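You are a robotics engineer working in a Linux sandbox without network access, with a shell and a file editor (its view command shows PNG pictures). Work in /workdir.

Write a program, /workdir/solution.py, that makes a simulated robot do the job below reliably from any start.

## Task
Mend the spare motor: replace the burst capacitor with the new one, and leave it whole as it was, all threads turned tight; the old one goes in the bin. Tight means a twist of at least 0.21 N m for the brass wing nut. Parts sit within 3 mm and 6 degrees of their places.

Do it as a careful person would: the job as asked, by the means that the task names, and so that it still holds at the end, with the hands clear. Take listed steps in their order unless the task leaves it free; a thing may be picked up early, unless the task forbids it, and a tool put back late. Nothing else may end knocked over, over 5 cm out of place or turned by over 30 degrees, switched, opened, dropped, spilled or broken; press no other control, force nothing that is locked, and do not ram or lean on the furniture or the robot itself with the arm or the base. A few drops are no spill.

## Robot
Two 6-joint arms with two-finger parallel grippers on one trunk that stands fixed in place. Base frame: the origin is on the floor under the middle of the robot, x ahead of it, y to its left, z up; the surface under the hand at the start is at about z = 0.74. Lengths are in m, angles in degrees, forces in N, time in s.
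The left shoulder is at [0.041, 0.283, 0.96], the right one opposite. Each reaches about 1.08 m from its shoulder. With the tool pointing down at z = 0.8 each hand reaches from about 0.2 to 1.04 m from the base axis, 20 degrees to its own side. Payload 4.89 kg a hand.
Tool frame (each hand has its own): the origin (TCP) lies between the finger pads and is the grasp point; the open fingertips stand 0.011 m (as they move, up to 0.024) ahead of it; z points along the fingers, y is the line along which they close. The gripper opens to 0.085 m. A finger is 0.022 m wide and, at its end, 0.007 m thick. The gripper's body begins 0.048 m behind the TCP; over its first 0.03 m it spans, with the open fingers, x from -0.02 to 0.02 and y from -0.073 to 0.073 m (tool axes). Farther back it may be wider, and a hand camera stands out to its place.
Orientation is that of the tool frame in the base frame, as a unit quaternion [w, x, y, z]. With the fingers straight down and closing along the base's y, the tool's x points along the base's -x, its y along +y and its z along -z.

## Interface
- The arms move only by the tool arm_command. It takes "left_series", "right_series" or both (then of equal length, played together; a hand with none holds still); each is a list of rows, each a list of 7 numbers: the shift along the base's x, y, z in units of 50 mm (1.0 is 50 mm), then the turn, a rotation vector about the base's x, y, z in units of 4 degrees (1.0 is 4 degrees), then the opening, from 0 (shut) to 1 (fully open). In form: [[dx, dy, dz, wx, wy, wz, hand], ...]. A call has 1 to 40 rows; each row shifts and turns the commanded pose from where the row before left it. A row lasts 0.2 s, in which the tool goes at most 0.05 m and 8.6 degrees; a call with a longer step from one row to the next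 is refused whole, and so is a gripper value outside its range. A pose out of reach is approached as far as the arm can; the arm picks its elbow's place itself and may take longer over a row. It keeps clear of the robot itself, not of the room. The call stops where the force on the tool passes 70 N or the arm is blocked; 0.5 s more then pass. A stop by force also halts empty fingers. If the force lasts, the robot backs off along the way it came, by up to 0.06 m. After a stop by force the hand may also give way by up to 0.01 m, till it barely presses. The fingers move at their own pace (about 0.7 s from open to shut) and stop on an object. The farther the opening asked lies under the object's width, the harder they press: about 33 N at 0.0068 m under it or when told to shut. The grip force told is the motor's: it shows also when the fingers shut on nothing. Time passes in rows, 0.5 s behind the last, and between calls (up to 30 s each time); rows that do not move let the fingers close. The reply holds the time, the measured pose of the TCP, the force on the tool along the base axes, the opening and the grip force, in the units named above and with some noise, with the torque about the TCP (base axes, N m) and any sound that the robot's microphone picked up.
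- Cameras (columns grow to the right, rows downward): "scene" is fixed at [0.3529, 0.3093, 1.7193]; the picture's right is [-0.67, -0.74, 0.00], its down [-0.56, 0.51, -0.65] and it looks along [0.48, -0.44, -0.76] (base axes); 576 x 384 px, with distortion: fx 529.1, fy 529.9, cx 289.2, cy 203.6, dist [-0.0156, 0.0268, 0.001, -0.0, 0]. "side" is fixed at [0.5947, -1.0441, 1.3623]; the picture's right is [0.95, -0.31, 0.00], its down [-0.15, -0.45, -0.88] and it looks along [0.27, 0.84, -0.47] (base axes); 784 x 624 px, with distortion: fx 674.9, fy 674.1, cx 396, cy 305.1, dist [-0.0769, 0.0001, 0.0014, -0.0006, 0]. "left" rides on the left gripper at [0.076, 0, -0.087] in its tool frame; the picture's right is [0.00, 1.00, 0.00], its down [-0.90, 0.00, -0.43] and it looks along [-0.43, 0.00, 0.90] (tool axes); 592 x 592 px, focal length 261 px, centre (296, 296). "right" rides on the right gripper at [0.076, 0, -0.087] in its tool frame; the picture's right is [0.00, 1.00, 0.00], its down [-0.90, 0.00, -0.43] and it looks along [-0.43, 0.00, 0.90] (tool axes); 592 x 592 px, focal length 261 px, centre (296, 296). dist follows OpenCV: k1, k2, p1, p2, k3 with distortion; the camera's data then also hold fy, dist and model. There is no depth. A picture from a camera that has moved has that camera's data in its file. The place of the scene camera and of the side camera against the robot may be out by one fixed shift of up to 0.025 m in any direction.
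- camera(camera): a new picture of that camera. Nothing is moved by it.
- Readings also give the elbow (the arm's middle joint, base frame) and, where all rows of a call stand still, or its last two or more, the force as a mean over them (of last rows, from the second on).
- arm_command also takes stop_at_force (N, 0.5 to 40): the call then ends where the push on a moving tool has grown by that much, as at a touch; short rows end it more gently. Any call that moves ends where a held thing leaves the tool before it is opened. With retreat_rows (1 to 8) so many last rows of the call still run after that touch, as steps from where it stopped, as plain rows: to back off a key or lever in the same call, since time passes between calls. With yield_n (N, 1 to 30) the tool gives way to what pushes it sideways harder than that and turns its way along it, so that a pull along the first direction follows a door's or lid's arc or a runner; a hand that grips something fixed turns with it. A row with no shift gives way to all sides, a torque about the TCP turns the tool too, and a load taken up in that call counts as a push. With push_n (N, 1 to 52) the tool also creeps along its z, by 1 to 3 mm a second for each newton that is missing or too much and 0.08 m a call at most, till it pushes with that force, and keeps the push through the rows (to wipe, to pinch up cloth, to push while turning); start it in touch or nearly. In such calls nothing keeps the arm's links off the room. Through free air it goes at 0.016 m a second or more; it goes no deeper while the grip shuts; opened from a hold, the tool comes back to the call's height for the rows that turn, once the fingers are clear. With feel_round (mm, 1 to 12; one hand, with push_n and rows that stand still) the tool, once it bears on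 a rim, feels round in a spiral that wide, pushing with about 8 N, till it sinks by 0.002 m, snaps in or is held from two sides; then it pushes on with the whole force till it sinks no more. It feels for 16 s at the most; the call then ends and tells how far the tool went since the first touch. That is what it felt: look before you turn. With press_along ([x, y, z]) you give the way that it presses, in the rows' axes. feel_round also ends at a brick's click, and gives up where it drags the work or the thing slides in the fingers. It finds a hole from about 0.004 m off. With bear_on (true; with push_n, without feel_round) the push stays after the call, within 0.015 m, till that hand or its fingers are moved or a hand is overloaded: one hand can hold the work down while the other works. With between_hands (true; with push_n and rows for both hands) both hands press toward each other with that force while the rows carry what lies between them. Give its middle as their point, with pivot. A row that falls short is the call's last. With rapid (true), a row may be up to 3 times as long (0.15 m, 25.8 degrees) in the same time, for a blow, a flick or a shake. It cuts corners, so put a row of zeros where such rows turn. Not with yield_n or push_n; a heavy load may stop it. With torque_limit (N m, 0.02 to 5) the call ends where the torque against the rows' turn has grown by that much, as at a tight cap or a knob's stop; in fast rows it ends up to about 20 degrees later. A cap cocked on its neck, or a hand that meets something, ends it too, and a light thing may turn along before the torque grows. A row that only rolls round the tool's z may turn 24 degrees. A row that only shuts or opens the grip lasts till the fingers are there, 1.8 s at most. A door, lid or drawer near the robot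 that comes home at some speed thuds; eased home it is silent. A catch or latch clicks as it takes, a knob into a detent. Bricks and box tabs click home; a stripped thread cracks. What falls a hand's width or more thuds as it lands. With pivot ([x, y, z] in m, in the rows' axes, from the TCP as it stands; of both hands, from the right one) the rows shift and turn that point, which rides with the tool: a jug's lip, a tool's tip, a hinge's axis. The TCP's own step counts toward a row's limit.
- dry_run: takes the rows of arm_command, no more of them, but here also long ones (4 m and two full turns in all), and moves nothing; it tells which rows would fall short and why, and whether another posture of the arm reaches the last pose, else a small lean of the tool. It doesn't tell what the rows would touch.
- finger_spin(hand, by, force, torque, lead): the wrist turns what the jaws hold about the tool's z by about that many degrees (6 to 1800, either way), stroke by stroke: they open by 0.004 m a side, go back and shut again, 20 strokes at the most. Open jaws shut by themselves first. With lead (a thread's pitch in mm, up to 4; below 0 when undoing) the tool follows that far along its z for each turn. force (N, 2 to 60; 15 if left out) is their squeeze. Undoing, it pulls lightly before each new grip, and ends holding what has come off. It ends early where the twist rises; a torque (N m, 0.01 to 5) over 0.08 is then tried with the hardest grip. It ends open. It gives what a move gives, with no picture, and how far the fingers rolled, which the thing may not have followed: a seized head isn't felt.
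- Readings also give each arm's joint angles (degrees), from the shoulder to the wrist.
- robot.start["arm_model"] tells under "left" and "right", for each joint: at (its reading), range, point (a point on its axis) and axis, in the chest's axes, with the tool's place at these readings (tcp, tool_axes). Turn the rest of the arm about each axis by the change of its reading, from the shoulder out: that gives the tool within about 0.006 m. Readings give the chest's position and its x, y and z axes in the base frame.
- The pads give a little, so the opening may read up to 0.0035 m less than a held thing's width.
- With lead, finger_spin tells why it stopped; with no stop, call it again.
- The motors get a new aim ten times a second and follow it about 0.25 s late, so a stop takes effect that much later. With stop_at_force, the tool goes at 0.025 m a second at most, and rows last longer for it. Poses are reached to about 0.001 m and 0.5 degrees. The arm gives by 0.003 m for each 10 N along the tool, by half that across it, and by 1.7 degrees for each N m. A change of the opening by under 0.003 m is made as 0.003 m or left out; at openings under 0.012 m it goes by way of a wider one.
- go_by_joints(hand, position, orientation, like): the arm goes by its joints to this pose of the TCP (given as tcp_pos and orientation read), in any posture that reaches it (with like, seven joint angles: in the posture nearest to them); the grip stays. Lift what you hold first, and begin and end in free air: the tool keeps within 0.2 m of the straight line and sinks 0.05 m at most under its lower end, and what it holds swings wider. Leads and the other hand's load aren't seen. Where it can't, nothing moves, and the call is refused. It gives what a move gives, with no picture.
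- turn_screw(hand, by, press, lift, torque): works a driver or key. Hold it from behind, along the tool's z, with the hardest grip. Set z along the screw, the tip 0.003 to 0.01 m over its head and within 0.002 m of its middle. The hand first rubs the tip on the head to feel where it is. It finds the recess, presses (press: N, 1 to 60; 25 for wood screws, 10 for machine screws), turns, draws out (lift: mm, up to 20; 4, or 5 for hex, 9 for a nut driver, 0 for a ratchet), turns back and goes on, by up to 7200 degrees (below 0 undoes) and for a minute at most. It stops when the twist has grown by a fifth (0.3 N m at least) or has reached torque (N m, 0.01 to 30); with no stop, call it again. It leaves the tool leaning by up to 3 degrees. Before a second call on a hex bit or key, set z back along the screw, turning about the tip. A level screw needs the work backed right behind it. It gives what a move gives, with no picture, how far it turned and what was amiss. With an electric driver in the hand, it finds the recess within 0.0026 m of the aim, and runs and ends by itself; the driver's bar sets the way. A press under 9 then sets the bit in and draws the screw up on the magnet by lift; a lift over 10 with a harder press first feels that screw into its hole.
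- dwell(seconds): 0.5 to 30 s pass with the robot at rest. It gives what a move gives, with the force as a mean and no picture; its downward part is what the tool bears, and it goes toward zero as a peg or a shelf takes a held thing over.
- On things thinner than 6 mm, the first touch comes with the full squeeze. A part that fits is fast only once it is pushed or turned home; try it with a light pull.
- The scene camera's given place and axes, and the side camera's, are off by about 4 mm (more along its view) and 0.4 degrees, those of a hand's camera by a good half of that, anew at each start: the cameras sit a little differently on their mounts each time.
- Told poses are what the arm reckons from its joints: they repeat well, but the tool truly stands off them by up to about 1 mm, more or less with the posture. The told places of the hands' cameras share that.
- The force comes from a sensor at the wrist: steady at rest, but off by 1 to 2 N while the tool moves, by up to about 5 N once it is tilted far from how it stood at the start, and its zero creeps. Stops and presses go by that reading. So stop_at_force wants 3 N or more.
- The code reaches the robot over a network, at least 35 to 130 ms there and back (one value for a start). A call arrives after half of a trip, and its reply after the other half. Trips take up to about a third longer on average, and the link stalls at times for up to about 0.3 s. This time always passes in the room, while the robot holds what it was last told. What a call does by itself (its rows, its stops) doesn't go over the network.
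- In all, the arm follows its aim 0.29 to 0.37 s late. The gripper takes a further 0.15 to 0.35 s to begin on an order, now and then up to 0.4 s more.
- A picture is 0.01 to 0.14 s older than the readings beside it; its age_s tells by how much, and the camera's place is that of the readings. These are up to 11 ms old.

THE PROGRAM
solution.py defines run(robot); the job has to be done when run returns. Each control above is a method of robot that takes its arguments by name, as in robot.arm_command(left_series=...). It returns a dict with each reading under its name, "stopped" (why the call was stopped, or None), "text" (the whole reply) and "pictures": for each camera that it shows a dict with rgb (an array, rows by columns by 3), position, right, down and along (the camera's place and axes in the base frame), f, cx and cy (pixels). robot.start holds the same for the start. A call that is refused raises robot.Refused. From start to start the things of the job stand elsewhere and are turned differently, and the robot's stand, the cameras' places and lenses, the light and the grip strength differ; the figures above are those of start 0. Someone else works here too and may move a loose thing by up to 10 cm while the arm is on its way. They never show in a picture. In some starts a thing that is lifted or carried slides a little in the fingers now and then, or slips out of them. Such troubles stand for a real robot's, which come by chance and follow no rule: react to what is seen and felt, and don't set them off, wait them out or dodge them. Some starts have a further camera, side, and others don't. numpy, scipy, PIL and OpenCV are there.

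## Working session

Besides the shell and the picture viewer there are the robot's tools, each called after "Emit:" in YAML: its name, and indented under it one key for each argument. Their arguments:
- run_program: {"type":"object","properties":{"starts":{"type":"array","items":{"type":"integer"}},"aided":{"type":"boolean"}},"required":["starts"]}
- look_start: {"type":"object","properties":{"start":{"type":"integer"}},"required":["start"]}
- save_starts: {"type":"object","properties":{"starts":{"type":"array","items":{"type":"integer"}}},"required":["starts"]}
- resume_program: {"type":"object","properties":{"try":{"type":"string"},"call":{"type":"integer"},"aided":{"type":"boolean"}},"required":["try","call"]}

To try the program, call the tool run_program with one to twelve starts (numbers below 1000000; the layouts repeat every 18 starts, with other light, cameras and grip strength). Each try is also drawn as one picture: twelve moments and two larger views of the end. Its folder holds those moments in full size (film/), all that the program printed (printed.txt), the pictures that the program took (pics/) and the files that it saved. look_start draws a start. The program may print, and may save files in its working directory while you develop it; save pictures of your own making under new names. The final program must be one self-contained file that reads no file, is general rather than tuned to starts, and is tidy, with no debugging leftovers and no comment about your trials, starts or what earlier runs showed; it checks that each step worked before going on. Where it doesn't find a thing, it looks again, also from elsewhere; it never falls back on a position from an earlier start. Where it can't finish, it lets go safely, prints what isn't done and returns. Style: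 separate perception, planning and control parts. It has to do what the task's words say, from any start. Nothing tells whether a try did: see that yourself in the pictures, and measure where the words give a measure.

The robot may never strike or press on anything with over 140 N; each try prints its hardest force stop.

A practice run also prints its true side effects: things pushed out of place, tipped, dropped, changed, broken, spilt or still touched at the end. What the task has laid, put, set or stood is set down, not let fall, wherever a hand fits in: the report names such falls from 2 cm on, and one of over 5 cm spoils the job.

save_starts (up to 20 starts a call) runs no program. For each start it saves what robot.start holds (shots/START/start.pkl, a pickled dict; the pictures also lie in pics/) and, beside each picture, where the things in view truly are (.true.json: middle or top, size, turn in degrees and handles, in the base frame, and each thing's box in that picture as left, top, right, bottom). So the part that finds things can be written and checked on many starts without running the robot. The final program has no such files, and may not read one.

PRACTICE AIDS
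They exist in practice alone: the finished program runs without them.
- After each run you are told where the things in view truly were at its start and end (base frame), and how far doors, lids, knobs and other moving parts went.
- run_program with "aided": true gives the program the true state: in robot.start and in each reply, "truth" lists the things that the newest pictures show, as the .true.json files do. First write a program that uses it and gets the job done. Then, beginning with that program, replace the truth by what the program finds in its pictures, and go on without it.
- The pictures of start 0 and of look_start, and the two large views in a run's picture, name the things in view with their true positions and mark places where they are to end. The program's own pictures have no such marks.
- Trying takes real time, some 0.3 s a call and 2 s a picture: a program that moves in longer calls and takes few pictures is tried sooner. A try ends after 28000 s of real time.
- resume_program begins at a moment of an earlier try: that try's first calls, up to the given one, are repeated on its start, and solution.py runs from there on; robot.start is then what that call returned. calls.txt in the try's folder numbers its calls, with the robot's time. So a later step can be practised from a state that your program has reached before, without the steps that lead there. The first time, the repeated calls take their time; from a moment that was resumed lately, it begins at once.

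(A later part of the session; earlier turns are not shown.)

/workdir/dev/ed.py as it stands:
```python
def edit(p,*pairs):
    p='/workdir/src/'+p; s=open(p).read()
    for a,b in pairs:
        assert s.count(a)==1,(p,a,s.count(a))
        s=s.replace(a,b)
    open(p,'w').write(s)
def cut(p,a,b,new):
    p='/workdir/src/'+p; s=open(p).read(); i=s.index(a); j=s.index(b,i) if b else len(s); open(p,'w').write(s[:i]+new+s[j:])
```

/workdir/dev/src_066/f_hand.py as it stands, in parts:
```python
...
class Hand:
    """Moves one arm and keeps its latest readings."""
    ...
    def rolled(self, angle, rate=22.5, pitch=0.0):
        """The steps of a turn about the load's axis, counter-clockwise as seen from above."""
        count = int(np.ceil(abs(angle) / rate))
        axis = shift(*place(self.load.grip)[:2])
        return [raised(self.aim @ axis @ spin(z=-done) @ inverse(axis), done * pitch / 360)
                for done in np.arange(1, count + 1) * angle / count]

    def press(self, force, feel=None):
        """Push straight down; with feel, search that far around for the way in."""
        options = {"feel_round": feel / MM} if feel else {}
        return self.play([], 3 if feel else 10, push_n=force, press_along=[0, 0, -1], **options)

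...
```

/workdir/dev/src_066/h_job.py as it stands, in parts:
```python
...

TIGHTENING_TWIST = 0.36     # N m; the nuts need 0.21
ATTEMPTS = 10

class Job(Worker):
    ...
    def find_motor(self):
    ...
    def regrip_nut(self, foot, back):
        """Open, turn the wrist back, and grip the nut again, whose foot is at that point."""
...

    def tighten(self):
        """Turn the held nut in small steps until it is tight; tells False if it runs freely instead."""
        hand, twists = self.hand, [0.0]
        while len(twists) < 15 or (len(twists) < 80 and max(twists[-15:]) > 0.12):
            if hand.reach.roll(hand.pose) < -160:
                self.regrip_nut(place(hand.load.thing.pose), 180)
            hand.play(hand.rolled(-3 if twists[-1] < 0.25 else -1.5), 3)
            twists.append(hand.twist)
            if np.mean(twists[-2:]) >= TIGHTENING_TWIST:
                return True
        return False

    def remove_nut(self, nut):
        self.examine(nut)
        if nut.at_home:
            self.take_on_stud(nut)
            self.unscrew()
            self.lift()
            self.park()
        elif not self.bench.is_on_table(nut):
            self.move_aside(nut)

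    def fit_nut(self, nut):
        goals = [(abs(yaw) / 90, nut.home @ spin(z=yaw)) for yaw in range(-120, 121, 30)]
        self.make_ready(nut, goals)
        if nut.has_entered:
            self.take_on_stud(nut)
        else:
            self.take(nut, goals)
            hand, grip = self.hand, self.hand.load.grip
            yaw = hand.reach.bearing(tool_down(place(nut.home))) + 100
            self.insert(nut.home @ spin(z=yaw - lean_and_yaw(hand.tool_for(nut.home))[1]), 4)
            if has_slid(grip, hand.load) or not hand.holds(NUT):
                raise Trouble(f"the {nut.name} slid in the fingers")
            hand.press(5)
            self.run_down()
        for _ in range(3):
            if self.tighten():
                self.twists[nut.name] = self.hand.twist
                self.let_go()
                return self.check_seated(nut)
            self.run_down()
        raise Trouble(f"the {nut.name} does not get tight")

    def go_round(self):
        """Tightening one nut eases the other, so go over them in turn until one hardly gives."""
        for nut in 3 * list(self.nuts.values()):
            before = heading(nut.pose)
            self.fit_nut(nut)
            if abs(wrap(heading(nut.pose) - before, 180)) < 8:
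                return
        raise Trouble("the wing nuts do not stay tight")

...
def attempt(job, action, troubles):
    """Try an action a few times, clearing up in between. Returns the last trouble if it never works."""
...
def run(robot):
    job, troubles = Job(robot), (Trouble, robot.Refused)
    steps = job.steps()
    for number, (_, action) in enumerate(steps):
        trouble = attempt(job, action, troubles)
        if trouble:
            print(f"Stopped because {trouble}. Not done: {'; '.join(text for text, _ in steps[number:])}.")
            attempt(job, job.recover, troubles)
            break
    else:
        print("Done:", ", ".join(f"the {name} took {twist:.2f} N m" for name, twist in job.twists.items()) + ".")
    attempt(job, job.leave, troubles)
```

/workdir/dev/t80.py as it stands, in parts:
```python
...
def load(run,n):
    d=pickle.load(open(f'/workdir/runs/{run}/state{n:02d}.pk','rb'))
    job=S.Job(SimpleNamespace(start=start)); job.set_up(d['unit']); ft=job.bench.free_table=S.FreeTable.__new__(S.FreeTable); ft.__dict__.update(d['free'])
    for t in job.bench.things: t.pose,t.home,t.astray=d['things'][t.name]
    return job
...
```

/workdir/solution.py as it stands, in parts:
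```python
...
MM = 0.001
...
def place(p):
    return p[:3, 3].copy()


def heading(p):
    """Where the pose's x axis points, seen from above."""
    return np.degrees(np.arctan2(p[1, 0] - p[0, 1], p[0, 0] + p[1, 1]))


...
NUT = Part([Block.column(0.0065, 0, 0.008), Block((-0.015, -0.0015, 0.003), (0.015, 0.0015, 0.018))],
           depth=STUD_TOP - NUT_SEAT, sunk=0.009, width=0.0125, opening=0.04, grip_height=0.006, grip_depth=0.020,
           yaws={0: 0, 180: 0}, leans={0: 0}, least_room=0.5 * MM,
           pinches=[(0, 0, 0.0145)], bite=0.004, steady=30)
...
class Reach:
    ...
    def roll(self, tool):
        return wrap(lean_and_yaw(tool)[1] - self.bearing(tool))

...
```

Emit:
run_program:
  starts: [128,129,131]
  aided: true

```text
start 128: the program crashed; ended at 420 s after 110 calls; force stops 0; side effects: start nut is still touched; picture: runs/071_start128/film.png
truly, at the start (base frame, m): new capacitor middle [0.748, -0.175, 0.789], turned -61.0 degrees; green terminal hood middle [0.755, 0.0, 0.881], turned -90.0 degrees; brass wing nut middle [0.755, 0.056, 0.9], turned -90.0 degrees; brass wing nut middle [0.755, -0.056, 0.9], turned -90.0 degrees; burst capacitor middle [0.753, 0.0, 0.813], turned -90.0 degrees; scrap tray top [0.809, 0.324, 0.744], turned -87.0 degrees
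truly, at the end (base frame, m): new capacitor middle [0.748, -0.175, 0.789], turned -61.0 degrees; green terminal hood middle [0.755, 0.0, 0.881], turned -90.0 degrees; brass wing nut middle [0.755, 0.056, 0.9], turned -90.0 degrees; brass wing nut middle [0.755, -0.056, 0.9], turned 82.0 degrees; burst capacitor middle [0.753, 0.0, 0.813], turned -90.0 degrees; scrap tray top [0.809, 0.324, 0.744], turned -87.0 degrees; green motor lead middle [0.81, -0.055, 0.829]; black motor lead middle [0.81, 0.054, 0.829]; bin middle [0.809, 0.324, 0.765], turned -87.0 degrees; capacitor leaflet middle [1.004, -0.385, 0.873], turned -86.0 degrees
nut [-122.0] [0.19, 0.14, 0.24, 0.24, 0.28, 0.26, 0.32, 0.27] settled 0.11 0.012 []
nut [-145.0] [0.42, 0.49, 0.42, 0.47, 0.52, 0.54, 0.59, 0.58] settled 0.23 0.012 []
nut [-169.0] [0.53, 0.68, 0.71, 0.77, 0.81, 0.82, 0.9, 0.9] settled 0.34 0.0124 []
nut [168.0] [0.67, 0.93, 1.0, 1.04, 1.07, 1.11, 1.11, 1.1] settled 0.41 0.0124 []
nut [144.0] [0.8, 1.02, 1.06, 1.13, 1.14, 1.12, 1.16, 1.24] settled 0.5 0.0124 []
nut [121.0] [0.86, 1.08, 1.14, 1.09, 1.17, 1.18, 1.29, 1.24] settled 0.54 0.0128 []
nut [97.0] [0.91, 1.1, 1.19, 1.17, 1.22, 1.25, 1.29, 1.29] settled 0.59 0.0128 []
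nut [82.0] [0.99, 1.11, 1.17, 1.18, 1.27, 1.23, 1.31, 1.01] settled 0.62 0.0152 []
Traceback (most recent call last):
  File "solution.py", line 2156, in run
    job.regrip_nut(place(nut.pose), 180); hand.play(hand.rolled(-14), 2); print("regrip")
    ~~~~~~~~~~~~~~^^^^^^^^^^^^^^^^^^^^^^
  File "solution.py", line 1919, in regrip_nut
    raise Trouble(f"the jaws missed the {hand.load.thing.name}")
<run_path>.Trouble: the jaws missed the right wing nut

start 129: the program crashed; ended at 523 s after 138 calls; force stops 0; side effects: start nut is still touched; picture: runs/071_start129/film.png
truly, at the start (base frame, m): new capacitor middle [0.647, -0.218, 0.789], turned 30.0 degrees; green terminal hood middle [0.755, -0.15, 0.881], turned -90.0 degrees; brass wing nut middle [0.755, -0.094, 0.9], turned -90.0 degrees; brass wing nut middle [0.755, -0.206, 0.9], turned -90.0 degrees; burst capacitor middle [0.753, -0.15, 0.813], turned -90.0 degrees; scrap tray top [0.689, 0.131, 0.744], turned -62.0 degrees; bin middle [0.689, 0.131, 0.765], turned -62.0 degrees; black motor lead middle [0.81, -0.095, 0.829]; green motor lead middle [0.81, -0.205, 0.829]
truly, at the end (base frame, m): new capacitor middle [0.647, -0.218, 0.789], turned 30.0 degrees; green terminal hood middle [0.755, -0.15, 0.881], turned -90.0 degrees; brass wing nut middle [0.755, -0.094, 0.9], turned -90.0 degrees; brass wing nut middle [0.755, -0.206, 0.9], turned 67.0 degrees; burst capacitor middle [0.753, -0.15, 0.813], turned -90.0 degrees; scrap tray top [0.689, 0.131, 0.744], turned -62.0 degrees; green motor lead middle [0.81, -0.205, 0.829]; black motor lead middle [0.81, -0.095, 0.829]; bin middle [0.689, 0.131, 0.765], turned -62.0 degrees; capacitor leaflet middle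 [1.008, -0.536, 0.873], turned -93.0 degrees
nut [-122.0] [0.13, 0.12, 0.19, 0.17, 0.19, 0.21, 0.22, 0.35] settled 0.14 0.0121 []
nut [-145.0] [0.34, 0.36, 0.43, 0.47, 0.47, 0.52, 0.55, 0.62] settled 0.24 0.0121 []
nut [-169.0] [0.59, 0.65, 0.73, 0.76, 0.78, 0.85, 0.85, 0.87] settled 0.27 0.0124 []
nut [168.0] [0.7, 0.89, 0.98, 1.04, 1.06, 1.09, 1.06, 1.1] settled 0.38 0.0124 []
nut [144.0] [0.79, 0.99, 1.1, 1.12, 1.17, 1.17, 1.17, 1.23] settled 0.41 0.0124 []
nut [120.0] [0.85, 1.07, 1.13, 1.11, 1.19, 1.21, 1.19, 1.3] settled 0.62 0.0124 []
nut [97.0] [0.94, 0.95, 1.08, 1.1, 1.23, 1.24, 1.31, 1.3] settled 0.66 0.0127 []
nut [74.0] [0.96, 1.15, 1.17, 1.22, 1.3, 1.24, 1.35, 1.37] settled 0.63 0.0127 []
regrip
nut [67.0] [1.04, 1.01, 1.0, 0.93, 0.88, 0.85, 0.89, 0.81] settled 0.48 0.0195 []
nut [67.0] [0.74, 0.72, 0.67, 0.64, 0.47, 0.55, 0.49, 0.36] settled 0.14 0.0208 []
Traceback (most recent call last):
  File "solution.py", line 2158, in run
    hand.play(hand.rolled(-3), 3)
    ~~~~~~~~~^^^^^^^^^^^^^^^^^^^^
  File "solution.py", line 1456, in play
    raise Trouble(f"the {self.load.thing.name} slipped out of the fingers")
<run_path>.Trouble: the right wing nut slipped out of the fingers

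start 131: the program crashed; ended at 526 s after 140 calls; force stops 0; side effects: start nut is still touched; picture: runs/071_start131/film.png
truly, at the start (base frame, m): new capacitor middle [0.866, -0.262, 0.789], turned -113.0 degrees; green terminal hood middle [0.805, 0.0, 0.881], turned -90.0 degrees; brass wing nut middle [0.805, 0.056, 0.9], turned -90.0 degrees; brass wing nut middle [0.805, -0.056, 0.9], turned -90.0 degrees; burst capacitor middle [0.803, 0.0, 0.813], turned -90.0 degrees; scrap tray top [0.937, 0.271, 0.744], turned -113.0 degrees
truly, at the end (base frame, m): new capacitor middle [0.866, -0.262, 0.789], turned -113.0 degrees; green terminal hood middle [0.805, 0.0, 0.881], turned -90.0 degrees; brass wing nut middle [0.805, 0.056, 0.9], turned -90.0 degrees; brass wing nut middle [0.805, -0.056, 0.9], turned 67.0 degrees; burst capacitor middle [0.803, 0.0, 0.813], turned -90.0 degrees; scrap tray top [0.937, 0.271, 0.744], turned -113.0 degrees; green motor lead middle [0.86, -0.055, 0.829]; black motor lead middle [0.86, 0.054, 0.829]; bin middle [0.937, 0.271, 0.765], turned -113.0 degrees; capacitor leaflet middle [1.039, -0.37, 0.873], turned -95.0 degrees
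nut [-122.0] [0.12, 0.18, 0.16, 0.13, 0.23, 0.24, 0.37, 0.36] settled 0.14 0.012 []
nut [-145.0] [0.38, 0.39, 0.43, 0.47, 0.5, 0.52, 0.55, 0.62] settled 0.21 0.012 []
nut [-168.0] [0.52, 0.66, 0.76, 0.74, 0.78, 0.83, 0.83, 0.9] settled 0.31 0.0123 []
nut [168.0] [0.66, 0.94, 1.01, 1.02, 1.1, 1.1, 1.13, 1.11] settled 0.38 0.0123 []
nut [144.0] [0.82, 1.04, 1.13, 1.08, 1.15, 1.16, 1.2, 1.26] settled 0.42 0.0123 []
nut [120.0] [0.95, 1.09, 1.14, 1.14, 1.25, 1.28, 1.28, 1.32] settled 0.46 0.0123 []
nut [97.0] [0.93, 1.14, 1.18, 1.16, 1.24, 1.26, 1.19, 1.34] settled 0.65 0.0129 []
nut [74.0] [1.06, 1.19, 1.2, 1.27, 1.25, 1.28, 1.38, 1.41] settled 0.68 0.0129 []
regrip
nut [66.0] [1.5, 1.02, 1.01, 0.96, 0.96, 0.91, 0.91, 0.84] settled 0.54 0.0192 []
nut [66.0] [0.73, 0.72, 0.7, 0.64, 0.59, 0.53, 0.48, 0.41] settled 0.21 0.0207 []
Traceback (most recent call last):
  File "solution.py", line 2158, in run
    hand.play(hand.rolled(-3), 3)
    ~~~~~~~~~^^^^^^^^^^^^^^^^^^^^
  File "solution.py", line 1456, in play
    raise Trouble(f"the {self.load.thing.name} slipped out of the fingers")
<run_path>.Trouble: the right wing nut slipped out of the fingers
```

```bash
cd /workdir && python - <<'EOF'
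exec(open('/workdir/dev/ed.py').read())
edit('f_hand.py',
('''    def press(self, force, feel=None):''','''    def lasting_twist(self):
        """The twist that is left after a rest; much of what a turn takes soon fades."""
        twists = []
        for seconds in (24, 3, 3):
            self.reading = self.robot.dwell(seconds=seconds)
            twists.append(self.twist)
        return np.mean(twists)

    def press(self, force, feel=None):'''))
cut('h_job.py','    def tighten(self):','    def remove_nut(self, nut):','''    def tighten(self):
        """Turn the held nut in small steps until it is tight; tells False if it runs freely instead."""
        hand, nut, twists = self.hand, self.hand.load.thing, [0.0]
        while len(twists) < 15 or (len(twists) < 120 and max(twists[-15:]) > 0.12):
            if hand.reach.roll(hand.pose) < (-60 if max(twists) < 0.3 else -160):
                self.regrip_nut(place(nut.pose), 180)
            hand.play(hand.rolled(-3 if twists[-1] < 0.6 else -2), 3)
            twists.append(hand.twist)
            if np.mean(twists[-2:]) >= TURNING_TWIST:
                self.twists[nut.name] = hand.lasting_twist()
                if self.twists[nut.name] >= LASTING_TWIST:
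                    return True
        return False

''')
edit('h_job.py',
("TIGHTENING_TWIST = 0.36     # N m; the nuts need 0.21\n","TURNING_TWIST = 0.85    # N m on a nut while it is turned\nLASTING_TWIST = 0.32    # N m after a rest; the nuts need 0.21\n"),
("                self.twists[nut.name] = self.hand.twist\n",""),
("before, 180)) < 8:","before, 180)) < 15:"),
('the {name} took {twist:.2f} N m','the {name} holds {twist:.2f} N m'))
EOF
cat > dev/probe.py <<'EOF'


def run(robot):
    job = Job(robot)
    job.find_motor()
    tighten, play, lasting, rec = job.tighten, Hand.play, Hand.lasting_twist, {}
    def my_play(self, *a, **k):
        r = play(self, *a, **k)
        if rec:
            rec["peak"] = max(rec["peak"], self.twist)
            if self.twist > 0.3: rec["w"] = max(rec["w"], self.width)
        return r
    def my_lasting(self):
        v = lasting(self); rec["l"].append(round(float(v), 2)); return v
    def my_tighten():
        hand = job.hand; nut = hand.load.thing
        rec.update(peak=0, w=0, l=[]); grip = hand.reading[hand.side + "_grip_force"]; h0 = heading(nut.pose)
        r = tighten()
        print(nut.name[0], hand.side[0], f"grip {grip:.0f} from {h0:.0f} peak {rec['peak']} w {rec['w']*1000:.1f}", rec["l"], "" if r else "FREE")
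        rec.clear()
        return r
    Hand.play, Hand.lasting_twist, job.tighten = my_play, my_lasting, my_tighten
    for action in (lambda: job.fit_nut(job.nuts["right"]), lambda: job.fit_nut(job.nuts["left"]), job.go_round):
        attempt(job, action, (Trouble, robot.Refused))
EOF
cat src/[a-y]_*.py dev/probe.py > solution.py && python -m py_compile solution.py
```

```text
(no output)
```

Emit:
run_program:
  starts: [0,283,284,285,286,287,288,289,290,291]
  aided: true

```text
start 0: the program ran to its end; ended at 396 s after 172 calls; force stops 0; side effects: none; picture: runs/072_start0/film.png
truly, at the start (base frame, m): new capacitor middle [0.775, -0.314, 0.789], turned -133.0 degrees; green terminal hood middle [0.855, -0.1, 0.881], turned -90.0 degrees; brass wing nut middle [0.855, -0.044, 0.9], turned -90.0 degrees; brass wing nut middle [0.855, -0.156, 0.9], turned -90.0 degrees; burst capacitor middle [0.853, -0.1, 0.813], turned -90.0 degrees; scrap tray top [0.88, 0.193, 0.744], turned -54.0 degrees; green motor lead middle [0.91, -0.155, 0.829]
truly, at the end (base frame, m): new capacitor middle [0.775, -0.314, 0.789], turned -133.0 degrees; green terminal hood middle [0.855, -0.1, 0.881], turned -90.0 degrees; brass wing nut middle [0.855, -0.044, 0.9], turned -169.0 degrees; brass wing nut middle [0.855, -0.156, 0.9], turned 174.0 degrees; burst capacitor middle [0.853, -0.1, 0.813], turned -90.0 degrees; scrap tray top [0.88, 0.193, 0.744], turned -54.0 degrees; green motor lead middle [0.91, -0.155, 0.829]; black motor lead middle [0.91, -0.046, 0.829]; bin middle [0.88, 0.193, 0.765], turned -54.0 degrees; capacitor leaflet middle [1.098, -0.473, 0.873], turned -90.0 degrees
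r r grip 32 from -90 peak 0.86 w 15.1 [0.33] 
l r grip 33 from 90 peak 0.88 w 14.3 [0.32] 
r r grip 33 from 5 peak 0.89 w 14.3 [0.38]

start 283: the program ran to its end; ended at 458 s after 183 calls; force stops 0; side effects: none; picture: runs/072_start283/film.png
truly, at the start (base frame, m): new capacitor middle [0.691, -0.275, 0.789], turned -169.0 degrees; green terminal hood middle [0.755, -0.05, 0.881], turned -90.0 degrees; brass wing nut middle [0.755, 0.006, 0.9], turned -90.0 degrees; brass wing nut middle [0.755, -0.106, 0.9], turned -90.0 degrees; burst capacitor middle [0.753, -0.05, 0.813], turned -90.0 degrees; scrap tray top [0.797, 0.296, 0.744], turned -99.0 degrees
truly, at the end (base frame, m): new capacitor middle [0.691, -0.275, 0.789], turned -169.0 degrees; green terminal hood middle [0.755, -0.05, 0.881], turned -90.0 degrees; brass wing nut middle [0.755, 0.006, 0.9], turned 175.0 degrees; brass wing nut middle [0.755, -0.106, 0.9], turned 177.0 degrees; burst capacitor middle [0.753, -0.05, 0.813], turned -90.0 degrees; scrap tray top [0.797, 0.296, 0.744], turned -99.0 degrees; green motor lead middle [0.81, -0.105, 0.829]; black motor lead middle [0.81, 0.004, 0.829]; capacitor leaflet middle [0.994, -0.428, 0.873], turned -92.0 degrees
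r r grip 32 from -90 peak 0.9 w 14.8 [0.33] 
l l grip 32 from -90 peak 0.89 w 14.8 [0.3, 0.38] 
r r grip 32 from 8 peak 0.88 w 14.5 [0.37]

start 284: the program ran to its end; ended at 486 s after 175 calls; force stops 0; side effects: none; picture: runs/072_start284/film.png
truly, at the start (base frame, m): new capacitor middle [0.816, -0.417, 0.789], turned 102.0 degrees; green terminal hood middle [0.805, -0.1, 0.881], turned -90.0 degrees; brass wing nut middle [0.805, -0.044, 0.9], turned -90.0 degrees; brass wing nut middle [0.805, -0.156, 0.9], turned -90.0 degrees; burst capacitor middle [0.803, -0.1, 0.813], turned -90.0 degrees; scrap tray top [0.913, 0.185, 0.744], turned -116.0 degrees
truly, at the end (base frame, m): new capacitor middle [0.816, -0.417, 0.789], turned 102.0 degrees; green terminal hood middle [0.805, -0.1, 0.881], turned -90.0 degrees; brass wing nut middle [0.805, -0.044, 0.9], turned -175.0 degrees; brass wing nut middle [0.805, -0.156, 0.9], turned 177.0 degrees; burst capacitor middle [0.803, -0.1, 0.813], turned -90.0 degrees; scrap tray top [0.913, 0.185, 0.744], turned -116.0 degrees; green motor lead middle [0.86, -0.155, 0.829]; black motor lead middle [0.86, -0.046, 0.829]; capacitor leaflet middle [0.968, -0.488, 0.873], turned -89.0 degrees; bin middle [0.913, 0.185, 0.765], turned -116.0 degrees
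r r grip 41 from 89 peak 0.91 w 13.6 [0.31, 0.31, 0.34] 
l r grip 41 from 90 peak 0.94 w 13.6 [0.31, 0.33] 
r r grip 41 from 3 peak 0.86 w 13.2 [0.38]

start 285: the program ran to its end; ended at 581 s after 209 calls; force stops 0; side effects: none; picture: runs/072_start285/film.png
truly, at the start (base frame, m): new capacitor middle [0.86, -0.283, 0.789], turned 135.0 degrees; green terminal hood middle [0.855, -0.05, 0.881], turned -90.0 degrees; brass wing nut middle [0.855, 0.006, 0.9], turned -90.0 degrees; brass wing nut middle [0.855, -0.106, 0.9], turned -90.0 degrees; burst capacitor middle [0.853, -0.05, 0.813], turned -90.0 degrees; scrap tray top [0.873, 0.293, 0.744], turned -67.0 degrees; bin middle [0.873, 0.293, 0.765], turned -67.0 degrees
truly, at the end (base frame, m): new capacitor middle [0.86, -0.283, 0.789], turned 135.0 degrees; green terminal hood middle [0.855, -0.05, 0.881], turned -90.0 degrees; brass wing nut middle [0.855, 0.006, 0.9], turned -179.0 degrees; brass wing nut middle [0.855, -0.106, 0.9], turned 174.0 degrees; burst capacitor middle [0.853, -0.05, 0.813], turned -90.0 degrees; scrap tray top [0.873, 0.293, 0.744], turned -67.0 degrees; black motor lead middle [0.91, 0.004, 0.829]; green motor lead middle [0.91, -0.105, 0.829]; bin middle [0.873, 0.293, 0.765], turned -67.0 degrees
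r r grip 36 from -90 peak 0.88 w 13.5 [0.32] 
l l grip 36 from -91 peak 0.88 w 13.5 [0.31, 0.34] 
r r grip 36 from 11 peak 0.9 w 13.9 [0.31, 0.36] 
l l grip 36 from 8 peak 0.92 w 13.5 [0.36]

start 286: the program ran to its end; ended at 482 s after 177 calls; force stops 0; side effects: none; picture: runs/072_start286/film.png
truly, at the start (base frame, m): new capacitor middle [0.691, -0.169, 0.789], turned 101.0 degrees; green terminal hood middle [0.805, 0.0, 0.881], turned -90.0 degrees; brass wing nut middle [0.805, 0.056, 0.9], turned -90.0 degrees; brass wing nut middle [0.805, -0.056, 0.9], turned -90.0 degrees; burst capacitor middle [0.803, 0.0, 0.813], turned -90.0 degrees; scrap tray top [0.932, 0.327, 0.744], turned -105.0 degrees; green motor lead middle [0.86, -0.055, 0.829]
truly, at the end (base frame, m): new capacitor middle [0.691, -0.169, 0.789], turned 101.0 degrees; green terminal hood middle [0.805, 0.0, 0.881], turned -90.0 degrees; brass wing nut middle [0.805, 0.056, 0.9], turned -175.0 degrees; brass wing nut middle [0.805, -0.056, 0.9], turned 179.0 degrees; burst capacitor middle [0.803, 0.0, 0.813], turned -90.0 degrees; scrap tray top [0.932, 0.327, 0.744], turned -105.0 degrees; green motor lead middle [0.86, -0.055, 0.829]; black motor lead middle [0.86, 0.054, 0.829]; capacitor leaflet middle [1.039, -0.374, 0.873], turned -95.0 degrees
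r r grip 38 from -90 peak 0.89 w 13.5 [0.31, 0.34] 
l l grip 38 from 89 peak 0.94 w 13.5 [0.3, 0.33] 
r r grip 38 from 7 peak 0.94 w 13.5 [0.36]

start 287: the program ran to its end; ended at 511 s after 182 calls; force stops 0; side effects: none; picture: runs/072_start287/film.png
truly, at the start (base frame, m): new capacitor middle [0.855, -0.218, 0.789], turned -103.0 degrees; green terminal hood middle [0.855, 0.05, 0.881], turned -90.0 degrees; brass wing nut middle [0.855, 0.106, 0.9], turned -90.0 degrees; brass wing nut middle [0.855, -0.006, 0.9], turned -90.0 degrees; burst capacitor middle [0.853, 0.05, 0.813], turned -90.0 degrees; scrap tray top [0.868, 0.364, 0.744], turned -96.0 degrees
truly, at the end (base frame, m): new capacitor middle [0.855, -0.218, 0.789], turned -103.0 degrees; green terminal hood middle [0.855, 0.05, 0.881], turned -90.0 degrees; brass wing nut middle [0.855, 0.106, 0.9], turned 179.0 degrees; brass wing nut middle [0.855, -0.006, 0.9], turned -178.0 degrees; burst capacitor middle [0.853, 0.05, 0.813], turned -90.0 degrees; scrap tray top [0.868, 0.364, 0.744], turned -96.0 degrees; green motor lead middle [0.91, -0.005, 0.829]; black motor lead middle [0.91, 0.104, 0.829]; bin middle [0.868, 0.364, 0.765], turned -96.0 degrees; capacitor leaflet middle [1.092, -0.339, 0.873], turned -89.0 degrees
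r r grip 40 from -90 peak 0.89 w 13.2 [0.32, 0.35] 
l l grip 40 from -91 peak 0.97 w 13.5 [0.31, 0.32, 0.35] 
r r grip 41 from 9 peak 0.92 w 13.2 [0.38]

start 288: the program ran to its end; ended at 427 s after 165 calls; force stops 0; side effects: none; picture: runs/072_start288/film.png
truly, at the start (base frame, m): new capacitor middle [0.775, -0.314, 0.789], turned -133.0 degrees; green terminal hood middle [0.855, -0.1, 0.881], turned -90.0 degrees; brass wing nut middle [0.855, -0.044, 0.9], turned -90.0 degrees; brass wing nut middle [0.855, -0.156, 0.9], turned -90.0 degrees; burst capacitor middle [0.853, -0.1, 0.813], turned -90.0 degrees; scrap tray top [0.88, 0.193, 0.744], turned -54.0 degrees; bin middle [0.88, 0.193, 0.765], turned -54.0 degrees
truly, at the end (base frame, m): new capacitor middle [0.775, -0.314, 0.789], turned -133.0 degrees; green terminal hood middle [0.855, -0.1, 0.881], turned -90.0 degrees; brass wing nut middle [0.855, -0.044, 0.9], turned -167.0 degrees; brass wing nut middle [0.855, -0.156, 0.9], turned 178.0 degrees; burst capacitor middle [0.853, -0.1, 0.813], turned -90.0 degrees; scrap tray top [0.88, 0.193, 0.744], turned -54.0 degrees; green motor lead middle [0.91, -0.155, 0.829]; black motor lead middle [0.91, -0.045, 0.829]; bin middle [0.88, 0.193, 0.765], turned -54.0 degrees; capacitor leaflet middle [1.098, -0.473, 0.873], turned -90.0 degrees
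r r grip 38 from 90 peak 0.89 w 13.6 [0.31, 0.35] 
l r grip 39 from -91 peak 0.88 w 13.6 [0.33] 
r r grip 39 from 5 peak 0.91 w 13.6 [0.36]

start 289: the program ran to its end; ended at 506 s after 190 calls; force stops 0; side effects: none; picture: runs/072_start289/film.png
truly, at the start (base frame, m): new capacitor middle [0.736, -0.424, 0.789], turned 159.0 degrees; green terminal hood middle [0.855, -0.1, 0.881], turned -90.0 degrees; brass wing nut middle [0.855, -0.044, 0.9], turned -90.0 degrees; brass wing nut middle [0.855, -0.156, 0.9], turned -90.0 degrees; burst capacitor middle [0.853, -0.1, 0.813], turned -90.0 degrees; scrap tray top [0.835, 0.188, 0.744], turned -117.0 degrees; bin middle [0.835, 0.188, 0.765], turned -117.0 degrees
truly, at the end (base frame, m): new capacitor middle [0.736, -0.424, 0.789], turned 159.0 degrees; green terminal hood middle [0.855, -0.1, 0.881], turned -90.0 degrees; brass wing nut middle [0.855, -0.044, 0.9], turned 176.0 degrees; brass wing nut middle [0.855, -0.156, 0.9], turned 168.0 degrees; burst capacitor middle [0.853, -0.1, 0.813], turned -90.0 degrees; scrap tray top [0.835, 0.188, 0.744], turned -117.0 degrees; green motor lead middle [0.91, -0.155, 0.829]; black motor lead middle [0.91, -0.046, 0.829]; bin middle [0.835, 0.188, 0.765], turned -117.0 degrees; capacitor leaflet middle [1.081, -0.486, 0.873], turned -88.0 degrees
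r r grip 34 from -90 peak 0.88 w 14.8 [0.31, 0.33] 
l r grip 34 from -90 peak 0.88 w 14.1 [0.3, 0.31, 0.33] 
r r grip 34 from -4 peak 0.87 w 14.1 [0.38]

start 290: the program ran to its end; ended at 445 s after 178 calls; force stops 0; side effects: none; picture: runs/072_start290/film.png
truly, at the start (base frame, m): new capacitor middle [0.748, -0.175, 0.789], turned -61.0 degrees; green terminal hood middle [0.755, 0.0, 0.881], turned -90.0 degrees; brass wing nut middle [0.755, 0.056, 0.9], turned -90.0 degrees; brass wing nut middle [0.755, -0.056, 0.9], turned -90.0 degrees; burst capacitor middle [0.753, 0.0, 0.813], turned -90.0 degrees; scrap tray top [0.809, 0.324, 0.744], turned -87.0 degrees; green motor lead middle [0.81, -0.055, 0.829]; black motor lead middle [0.81, 0.054, 0.829]
truly, at the end (base frame, m): new capacitor middle [0.748, -0.175, 0.789], turned -61.0 degrees; green terminal hood middle [0.755, 0.0, 0.881], turned -90.0 degrees; brass wing nut middle [0.755, 0.056, 0.9], turned 176.0 degrees; brass wing nut middle [0.755, -0.056, 0.9], turned -179.0 degrees; burst capacitor middle [0.753, 0.0, 0.813], turned -90.0 degrees; scrap tray top [0.809, 0.324, 0.744], turned -87.0 degrees; green motor lead middle [0.81, -0.055, 0.829]; black motor lead middle [0.81, 0.054, 0.829]; capacitor leaflet middle [1.004, -0.385, 0.873], turned -86.0 degrees; bin middle [0.809, 0.324, 0.765], turned -87.0 degrees
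r r grip 32 from 90 peak 0.9 w 14.4 [0.33] 
l l grip 33 from 91 peak 0.89 w 14.8 [0.31, 0.38] 
r r grip 32 from 10 peak 0.89 w 14.0 [0.34]

start 291: the program ran to its end; ended at 477 s after 180 calls; force stops 0; side effects: none; picture: runs/072_start291/film.png
truly, at the start (base frame, m): new capacitor middle [0.647, -0.218, 0.789], turned 30.0 degrees; green terminal hood middle [0.755, -0.15, 0.881], turned -90.0 degrees; brass wing nut middle [0.755, -0.094, 0.9], turned -90.0 degrees; brass wing nut middle [0.755, -0.206, 0.9], turned -90.0 degrees; burst capacitor middle [0.753, -0.15, 0.813], turned -90.0 degrees; scrap tray top [0.689, 0.131, 0.744], turned -62.0 degrees; bin middle [0.689, 0.131, 0.765], turned -62.0 degrees
truly, at the end (base frame, m): new capacitor middle [0.647, -0.218, 0.789], turned 30.0 degrees; green terminal hood middle [0.755, -0.15, 0.881], turned -90.0 degrees; brass wing nut middle [0.755, -0.094, 0.9], turned -176.0 degrees; brass wing nut middle [0.755, -0.206, 0.9], turned 174.0 degrees; burst capacitor middle [0.753, -0.15, 0.813], turned -90.0 degrees; scrap tray top [0.689, 0.131, 0.744], turned -62.0 degrees; green motor lead middle [0.81, -0.205, 0.829]; black motor lead middle [0.81, -0.096, 0.829]; bin middle [0.689, 0.131, 0.765], turned -62.0 degrees; capacitor leaflet middle [1.008, -0.536, 0.873], turned -93.0 degrees
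r r grip 41 from -90 peak 0.98 w 13.6 [0.31, 0.32, 0.35] 
l r grip 40 from 90 peak 0.92 w 13.6 [0.31, 0.34] 
r r grip 41 from -1 peak 0.9 w 13.3 [0.38]
```

```bash
cd /workdir && python - <<'EOF'
exec(open('/workdir/dev/ed.py').read())
edit('h_job.py',
("TURNING_TWIST = 0.85    # N m on a nut while it is turned\nLASTING_TWIST = 0.32    # N m after a rest; the nuts need 0.21\n",
 "TIGHT_TWIST = 0.21      # N m that a nut has to hold\nLASTING_TWIST = 0.32    # N m aimed at, after a rest\nTURNING_TWIST = 0.85    # N m that this takes while the nut is turned\n"),
("""            if np.mean(twists[-2:]) >= TURNING_TWIST:
                self.twists[nut.name] = hand.lasting_twist()
                if self.twists[nut.name] >= LASTING_TWIST:
""","""            jaws_give_way = hand.width > NUT.width + 4 * MM
            if jaws_give_way or np.mean(twists[-2:]) >= TURNING_TWIST:
                self.twists[nut.name] = hand.lasting_twist()
                if self.twists[nut.name] >= (TIGHT_TWIST if jaws_give_way else LASTING_TWIST):
"""))
EOF
./build.sh final && cp solution.py dev/final_073.py && rm -rf dev/src_073 && cp -r src dev/src_073 && diff dev/final_066.py solution.py
```

```text
2154 solution.py
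1531a1532,1539
>     def lasting_twist(self):
>         """The twist that is left after a rest; much of what a turn takes soon fades."""
>         twists = []
>         for seconds in (24, 3, 3):
>             self.reading = self.robot.dwell(seconds=seconds)
>             twists.append(self.twist)
>         return np.mean(twists)
> 
1826c1834,1836
< TIGHTENING_TWIST = 0.36     # N m; the nuts need 0.21
---
> TIGHT_TWIST = 0.21      # N m that a nut has to hold
> LASTING_TWIST = 0.32    # N m aimed at, after a rest
> TURNING_TWIST = 0.85    # N m that this takes while the nut is turned
1964,1968c1974,1978
<         hand, twists = self.hand, [0.0]
<         while len(twists) < 15 or (len(twists) < 80 and max(twists[-15:]) > 0.12):
<             if hand.reach.roll(hand.pose) < -160:
<                 self.regrip_nut(place(hand.load.thing.pose), 180)
<             hand.play(hand.rolled(-3 if twists[-1] < 0.25 else -1.5), 3)
---
>         hand, nut, twists = self.hand, self.hand.load.thing, [0.0]
>         while len(twists) < 15 or (len(twists) < 120 and max(twists[-15:]) > 0.12):
>             if hand.reach.roll(hand.pose) < (-60 if max(twists) < 0.3 else -160):
>                 self.regrip_nut(place(nut.pose), 180)
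>             hand.play(hand.rolled(-3 if twists[-1] < 0.6 else -2), 3)
1970,1971c1980,1984
<             if np.mean(twists[-2:]) >= TIGHTENING_TWIST:
<                 return True
---
>             jaws_give_way = hand.width > NUT.width + 4 * MM
>             if jaws_give_way or np.mean(twists[-2:]) >= TURNING_TWIST:
>                 self.twists[nut.name] = hand.lasting_twist()
>                 if self.twists[nut.name] >= (TIGHT_TWIST if jaws_give_way else LASTING_TWIST):
>                     return True
2000d2012
<                 self.twists[nut.name] = self.hand.twist
2011c2023
<             if abs(wrap(heading(nut.pose) - before, 180)) < 8:
---
>             if abs(wrap(heading(nut.pose) - before, 180)) < 15:
2141c2153
<         print("Done:", ", ".join(f"the {name} took {twist:.2f} N m" for name, twist in job.twists.items()) + ".")
---
>         print("Done:", ", ".join(f"the {name} holds {twist:.2f} N m" for name, twist in job.twists.items()) + ".")
```

Emit:
run_program:
  starts: [140,141,142,143,144,145,146,147,148,149,150,151]

```text
start 140: the program ran to its end; ended at 1712 s after 605 calls; force stops 0; side effects: none; picture: runs/073_start140/film.png
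truly, at the start (base frame, m): new capacitor middle [0.816, -0.417, 0.789], turned 102.0 degrees; green terminal hood middle [0.805, -0.1, 0.881], turned -90.0 degrees; brass wing nut middle [0.805, -0.044, 0.9], turned -90.0 degrees; brass wing nut middle [0.805, -0.156, 0.9], turned -90.0 degrees; burst capacitor middle [0.803, -0.1, 0.813], turned -90.0 degrees; scrap tray top [0.913, 0.185, 0.744], turned -116.0 degrees; green motor lead middle [0.86, -0.155, 0.829]
truly, at the end (base frame, m): new capacitor middle [0.803, -0.1, 0.813], turned -90.0 degrees; green terminal hood middle [0.805, -0.1, 0.881], turned -90.0 degrees; brass wing nut middle [0.805, -0.044, 0.9], turned -148.0 degrees; brass wing nut middle [0.805, -0.156, 0.9], turned -151.0 degrees; burst capacitor middle [0.912, 0.188, 0.793], turned -90.0 degrees; scrap tray top [0.913, 0.185, 0.744], turned -116.0 degrees
Trying again because the burst capacitor slipped out of the fingers.
Trying again because the hood is not where it was.
Done: the right wing nut holds 0.35 N m, the left wing nut holds 0.33 N m.

start 141: the program ran to its end; ended at 1752 s after 645 calls; force stops 0; side effects: none; picture: runs/073_start141/film.png
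truly, at the start (base frame, m): new capacitor middle [0.86, -0.283, 0.789], turned 135.0 degrees; green terminal hood middle [0.855, -0.05, 0.881], turned -90.0 degrees; brass wing nut middle [0.855, 0.006, 0.9], turned -90.0 degrees; brass wing nut middle [0.855, -0.106, 0.9], turned -90.0 degrees; burst capacitor middle [0.853, -0.05, 0.813], turned -90.0 degrees; scrap tray top [0.873, 0.293, 0.744], turned -67.0 degrees
truly, at the end (base frame, m): new capacitor middle [0.853, -0.05, 0.813], turned -90.0 degrees; green terminal hood middle [0.855, -0.051, 0.881], turned -90.0 degrees; brass wing nut middle [0.855, 0.006, 0.9], turned -96.0 degrees; brass wing nut middle [0.855, -0.106, 0.9], turned -156.0 degrees; burst capacitor middle [0.873, 0.294, 0.793], turned -90.0 degrees; scrap tray top [0.873, 0.293, 0.744], turned -67.0 degrees
Done: the right wing nut holds 0.32 N m, the left wing nut holds 0.61 N m.

start 142: the program ran to its end; ended at 1973 s after 653 calls; force stops 0; side effects: none; picture: runs/073_start142/film.png
truly, at the start (base frame, m): new capacitor middle [0.691, -0.169, 0.789], turned 101.0 degrees; green terminal hood middle [0.805, 0.0, 0.881], turned -90.0 degrees; brass wing nut middle [0.805, 0.056, 0.9], turned -90.0 degrees; brass wing nut middle [0.805, -0.056, 0.9], turned -90.0 degrees; burst capacitor middle [0.803, 0.0, 0.813], turned -90.0 degrees; scrap tray top [0.932, 0.327, 0.744], turned -105.0 degrees; green motor lead middle [0.86, -0.055, 0.829]
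truly, at the end (base frame, m): new capacitor middle [0.803, 0.0, 0.813], turned -90.0 degrees; green terminal hood middle [0.805, -0.001, 0.881], turned -90.0 degrees; brass wing nut middle [0.805, 0.056, 0.9], turned -1.0 degrees; brass wing nut middle [0.805, -0.056, 0.9], turned -160.0 degrees; burst capacitor middle [0.932, 0.325, 0.793], turned -91.0 degrees; scrap tray top [0.932, 0.327, 0.744], turned -105.0 degrees
Trying again because the burst capacitor slipped out of the fingers.
Trying again because the new capacitor slipped out of the fingers.
Trying again because the hood slipped out of the fingers.
Done: the right wing nut holds 0.35 N m, the left wing nut holds 0.33 N m.

start 143: the program ran to its end; ended at 1620 s after 568 calls; force stops 0; side effects: none; picture: runs/073_start143/film.png
truly, at the start (base frame, m): new capacitor middle [0.855, -0.218, 0.789], turned -103.0 degrees; green terminal hood middle [0.855, 0.05, 0.881], turned -90.0 degrees; brass wing nut middle [0.855, 0.106, 0.9], turned -90.0 degrees; brass wing nut middle [0.855, -0.006, 0.9], turned -90.0 degrees; burst capacitor middle [0.853, 0.05, 0.813], turned -90.0 degrees; scrap tray top [0.868, 0.364, 0.744], turned -96.0 degrees
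truly, at the end (base frame, m): new capacitor middle [0.853, 0.05, 0.813], turned -90.0 degrees; green terminal hood middle [0.856, 0.051, 0.881], turned -90.0 degrees; brass wing nut middle [0.855, 0.106, 0.9], turned 3.0 degrees; brass wing nut middle [0.855, -0.006, 0.9], turned -149.0 degrees; burst capacitor middle [0.868, 0.363, 0.793], turned -90.0 degrees; scrap tray top [0.868, 0.364, 0.744], turned -96.0 degrees
Done: the right wing nut holds 0.33 N m, the left wing nut holds 0.35 N m.

start 144: the program ran to its end; ended at 1445 s after 551 calls; force stops 0; side effects: none; picture: runs/073_start144/film.png
truly, at the start (base frame, m): new capacitor middle [0.775, -0.314, 0.789], turned -133.0 degrees; green terminal hood middle [0.855, -0.1, 0.881], turned -90.0 degrees; brass wing nut middle [0.855, -0.044, 0.9], turned -90.0 degrees; brass wing nut middle [0.855, -0.156, 0.9], turned -90.0 degrees; burst capacitor middle [0.853, -0.1, 0.813], turned -90.0 degrees; scrap tray top [0.88, 0.193, 0.744], turned -54.0 degrees; green motor lead middle [0.91, -0.155, 0.829]
truly, at the end (base frame, m): new capacitor middle [0.853, -0.101, 0.813], turned -90.0 degrees; green terminal hood middle [0.855, -0.1, 0.881], turned -90.0 degrees; brass wing nut middle [0.855, -0.044, 0.9], turned -141.0 degrees; brass wing nut middle [0.855, -0.156, 0.9], turned -159.0 degrees; burst capacitor middle [0.878, 0.194, 0.793], turned -46.0 degrees; scrap tray top [0.88, 0.193, 0.744], turned -54.0 degrees
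Done: the right wing nut holds 0.32 N m, the left wing nut holds 0.35 N m.

start 145: the program ran to its end; ended at 1644 s after 589 calls; force stops 0; side effects: none; picture: runs/073_start145/film.png
truly, at the start (base frame, m): new capacitor middle [0.736, -0.424, 0.789], turned 159.0 degrees; green terminal hood middle [0.855, -0.1, 0.881], turned -90.0 degrees; brass wing nut middle [0.855, -0.044, 0.9], turned -90.0 degrees; brass wing nut middle [0.855, -0.156, 0.9], turned -90.0 degrees; burst capacitor middle [0.853, -0.1, 0.813], turned -90.0 degrees; scrap tray top [0.835, 0.188, 0.744], turned -117.0 degrees
truly, at the end (base frame, m): new capacitor middle [0.853, -0.1, 0.813], turned -91.0 degrees; green terminal hood middle [0.855, -0.1, 0.881], turned -91.0 degrees; brass wing nut middle [0.855, -0.044, 0.9], turned -149.0 degrees; brass wing nut middle [0.855, -0.156, 0.9], turned -160.0 degrees; burst capacitor middle [0.835, 0.188, 0.793], turned -90.0 degrees; scrap tray top [0.835, 0.188, 0.744], turned -117.0 degrees
Done: the right wing nut holds 0.33 N m, the left wing nut holds 0.32 N m.

start 146: the program ran to its end; ended at 1589 s after 561 calls; force stops 0; side effects: none; picture: runs/073_start146/film.png
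truly, at the start (base frame, m): new capacitor middle [0.748, -0.175, 0.789], turned -61.0 degrees; green terminal hood middle [0.755, 0.0, 0.881], turned -90.0 degrees; brass wing nut middle [0.755, 0.056, 0.9], turned -90.0 degrees; brass wing nut middle [0.755, -0.056, 0.9], turned -90.0 degrees; burst capacitor middle [0.753, 0.0, 0.813], turned -90.0 degrees; scrap tray top [0.809, 0.324, 0.744], turned -87.0 degrees; green motor lead middle [0.81, -0.055, 0.829]
truly, at the end (base frame, m): new capacitor middle [0.753, 0.0, 0.813], turned -90.0 degrees; green terminal hood middle [0.755, -0.001, 0.881], turned -90.0 degrees; brass wing nut middle [0.755, 0.056, 0.9], turned -4.0 degrees; brass wing nut middle [0.755, -0.056, 0.9], turned -145.0 degrees; burst capacitor middle [0.809, 0.324, 0.793], turned -90.0 degrees; scrap tray top [0.809, 0.324, 0.744], turned -87.0 degrees
Done: the right wing nut holds 0.34 N m, the left wing nut holds 0.34 N m.

start 147: the program ran to its end; ended at 1492 s after 574 calls; force stops 0; side effects: none; picture: runs/073_start147/film.png
truly, at the start (base frame, m): new capacitor middle [0.647, -0.218, 0.789], turned 30.0 degrees; green terminal hood middle [0.755, -0.15, 0.881], turned -90.0 degrees; brass wing nut middle [0.755, -0.094, 0.9], turned -90.0 degrees; brass wing nut middle [0.755, -0.206, 0.9], turned -90.0 degrees; burst capacitor middle [0.753, -0.15, 0.813], turned -90.0 degrees; scrap tray top [0.689, 0.131, 0.744], turned -62.0 degrees; bin middle [0.689, 0.131, 0.765], turned -62.0 degrees; green motor lead middle [0.81, -0.205, 0.829]; black motor lead middle [0.81, -0.096, 0.829]
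truly, at the end (base frame, m): new capacitor middle [0.753, -0.15, 0.813], turned -90.0 degrees; green terminal hood middle [0.755, -0.151, 0.881], turned -90.0 degrees; black push-on terminal middle [0.755, -0.138, 0.866], turned -90.0 degrees; green push-on terminal middle [0.755, -0.162, 0.866], turned -90.0 degrees; brass wing nut middle [0.755, -0.094, 0.9], turned 25.0 degrees; brass wing nut middle [0.755, -0.206, 0.9], turned 15.0 degrees; burst capacitor middle [0.687, 0.133, 0.793], turned -90.0 degrees
Done: the right wing nut holds 0.35 N m, the left wing nut holds 0.34 N m.

start 148: the program ran to its end; ended at 1609 s after 586 calls; force stops 0; side effects: none; picture: runs/073_start148/film.png
truly, at the start (base frame, m): new capacitor middle [0.8, -0.256, 0.789], turned -29.0 degrees; green terminal hood middle [0.755, -0.05, 0.881], turned -90.0 degrees; brass wing nut middle [0.755, 0.006, 0.9], turned -90.0 degrees; brass wing nut middle [0.755, -0.106, 0.9], turned -90.0 degrees; burst capacitor middle [0.753, -0.05, 0.813], turned -90.0 degrees; scrap tray top [0.838, 0.278, 0.744], turned -89.0 degrees; green motor lead middle [0.81, -0.105, 0.829]
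truly, at the end (base frame, m): new capacitor middle [0.753, -0.05, 0.813], turned -89.0 degrees; green terminal hood middle [0.755, -0.051, 0.881], turned -90.0 degrees; brass wing nut middle [0.755, 0.006, 0.9], turned -20.0 degrees; brass wing nut middle [0.755, -0.106, 0.9], turned 28.0 degrees; burst capacitor middle [0.837, 0.277, 0.793], turned -90.0 degrees; scrap tray top [0.838, 0.278, 0.744], turned -89.0 degrees
Done: the right wing nut holds 0.34 N m, the left wing nut holds 0.35 N m.

start 149: the program ran to its end; ended at 1639 s after 618 calls; force stops 0; side effects: none; picture: runs/073_start149/film.png
truly, at the start (base frame, m): new capacitor middle [0.866, -0.262, 0.789], turned -113.0 degrees; green terminal hood middle [0.805, 0.0, 0.881], turned -90.0 degrees; brass wing nut middle [0.805, 0.056, 0.9], turned -90.0 degrees; brass wing nut middle [0.805, -0.056, 0.9], turned -90.0 degrees; burst capacitor middle [0.803, 0.0, 0.813], turned -90.0 degrees; scrap tray top [0.937, 0.271, 0.744], turned -113.0 degrees; black motor lead middle [0.86, 0.054, 0.829]
truly, at the end (base frame, m): new capacitor middle [0.803, 0.0, 0.813], turned -91.0 degrees; green terminal hood middle [0.806, 0.0, 0.881], turned -90.0 degrees; brass wing nut middle [0.805, 0.056, 0.9], turned 5.0 degrees; brass wing nut middle [0.805, -0.056, 0.9], turned -140.0 degrees; burst capacitor middle [0.937, 0.269, 0.793], turned -89.0 degrees; scrap tray top [0.937, 0.271, 0.744], turned -113.0 degrees
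Trying again because the burst capacitor slipped out of the fingers.
Trying again because the left wing nut slipped out of the fingers.
Done: the right wing nut holds 0.33 N m, the left wing nut holds 0.34 N m.

start 150: the program ran to its end; ended at 1529 s after 555 calls; force stops 0; side effects: none; picture: runs/073_start150/film.png
truly, at the start (base frame, m): new capacitor middle [0.616, -0.158, 0.789], turned 143.0 degrees; green terminal hood middle [0.755, -0.05, 0.881], turned -90.0 degrees; brass wing nut middle [0.755, 0.006, 0.9], turned -90.0 degrees; brass wing nut middle [0.755, -0.106, 0.9], turned -90.0 degrees; burst capacitor middle [0.753, -0.05, 0.813], turned -90.0 degrees; scrap tray top [0.744, 0.282, 0.744], turned -57.0 degrees; bin middle [0.744, 0.282, 0.765], turned -57.0 degrees; green motor lead middle [0.81, -0.105, 0.829]
truly, at the end (base frame, m): new capacitor middle [0.753, -0.051, 0.813], turned -90.0 degrees; green terminal hood middle [0.755, -0.05, 0.881], turned -90.0 degrees; brass wing nut middle [0.755, 0.006, 0.9], turned -1.0 degrees; brass wing nut middle [0.755, -0.106, 0.9], turned -150.0 degrees; burst capacitor middle [0.743, 0.281, 0.793], turned -90.0 degrees; scrap tray top [0.744, 0.282, 0.744], turned -57.0 degrees
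Done: the right wing nut holds 0.34 N m, the left wing nut holds 0.36 N m.

start 151: the program ran to its end; ended at 1721 s after 631 calls; force stops 0; side effects: none; picture: runs/073_start151/film.png
truly, at the start (base frame, m): new capacitor middle [0.725, -0.314, 0.789], turned -18.0 degrees; green terminal hood middle [0.805, -0.1, 0.881], turned -90.0 degrees; brass wing nut middle [0.805, -0.044, 0.9], turned -90.0 degrees; brass wing nut middle [0.805, -0.156, 0.9], turned -90.0 degrees; burst capacitor middle [0.803, -0.1, 0.813], turned -90.0 degrees; scrap tray top [0.815, 0.179, 0.744], turned -100.0 degrees; green motor lead middle [0.86, -0.155, 0.829]; black motor lead middle [0.86, -0.046, 0.829]
truly, at the end (base frame, m): new capacitor middle [0.803, -0.101, 0.813], turned -90.0 degrees; green terminal hood middle [0.805, -0.101, 0.881], turned -90.0 degrees; brass wing nut middle [0.805, -0.044, 0.9], turned 27.0 degrees; brass wing nut middle [0.805, -0.156, 0.9], turned -157.0 degrees; burst capacitor middle [0.814, 0.179, 0.793], turned -91.0 degrees; scrap tray top [0.815, 0.179, 0.744], turned -100.0 degrees
Trying again because the left wing nut is not where it was.
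Done: the right wing nut holds 0.33 N m, the left wing nut holds 0.35 N m.
```

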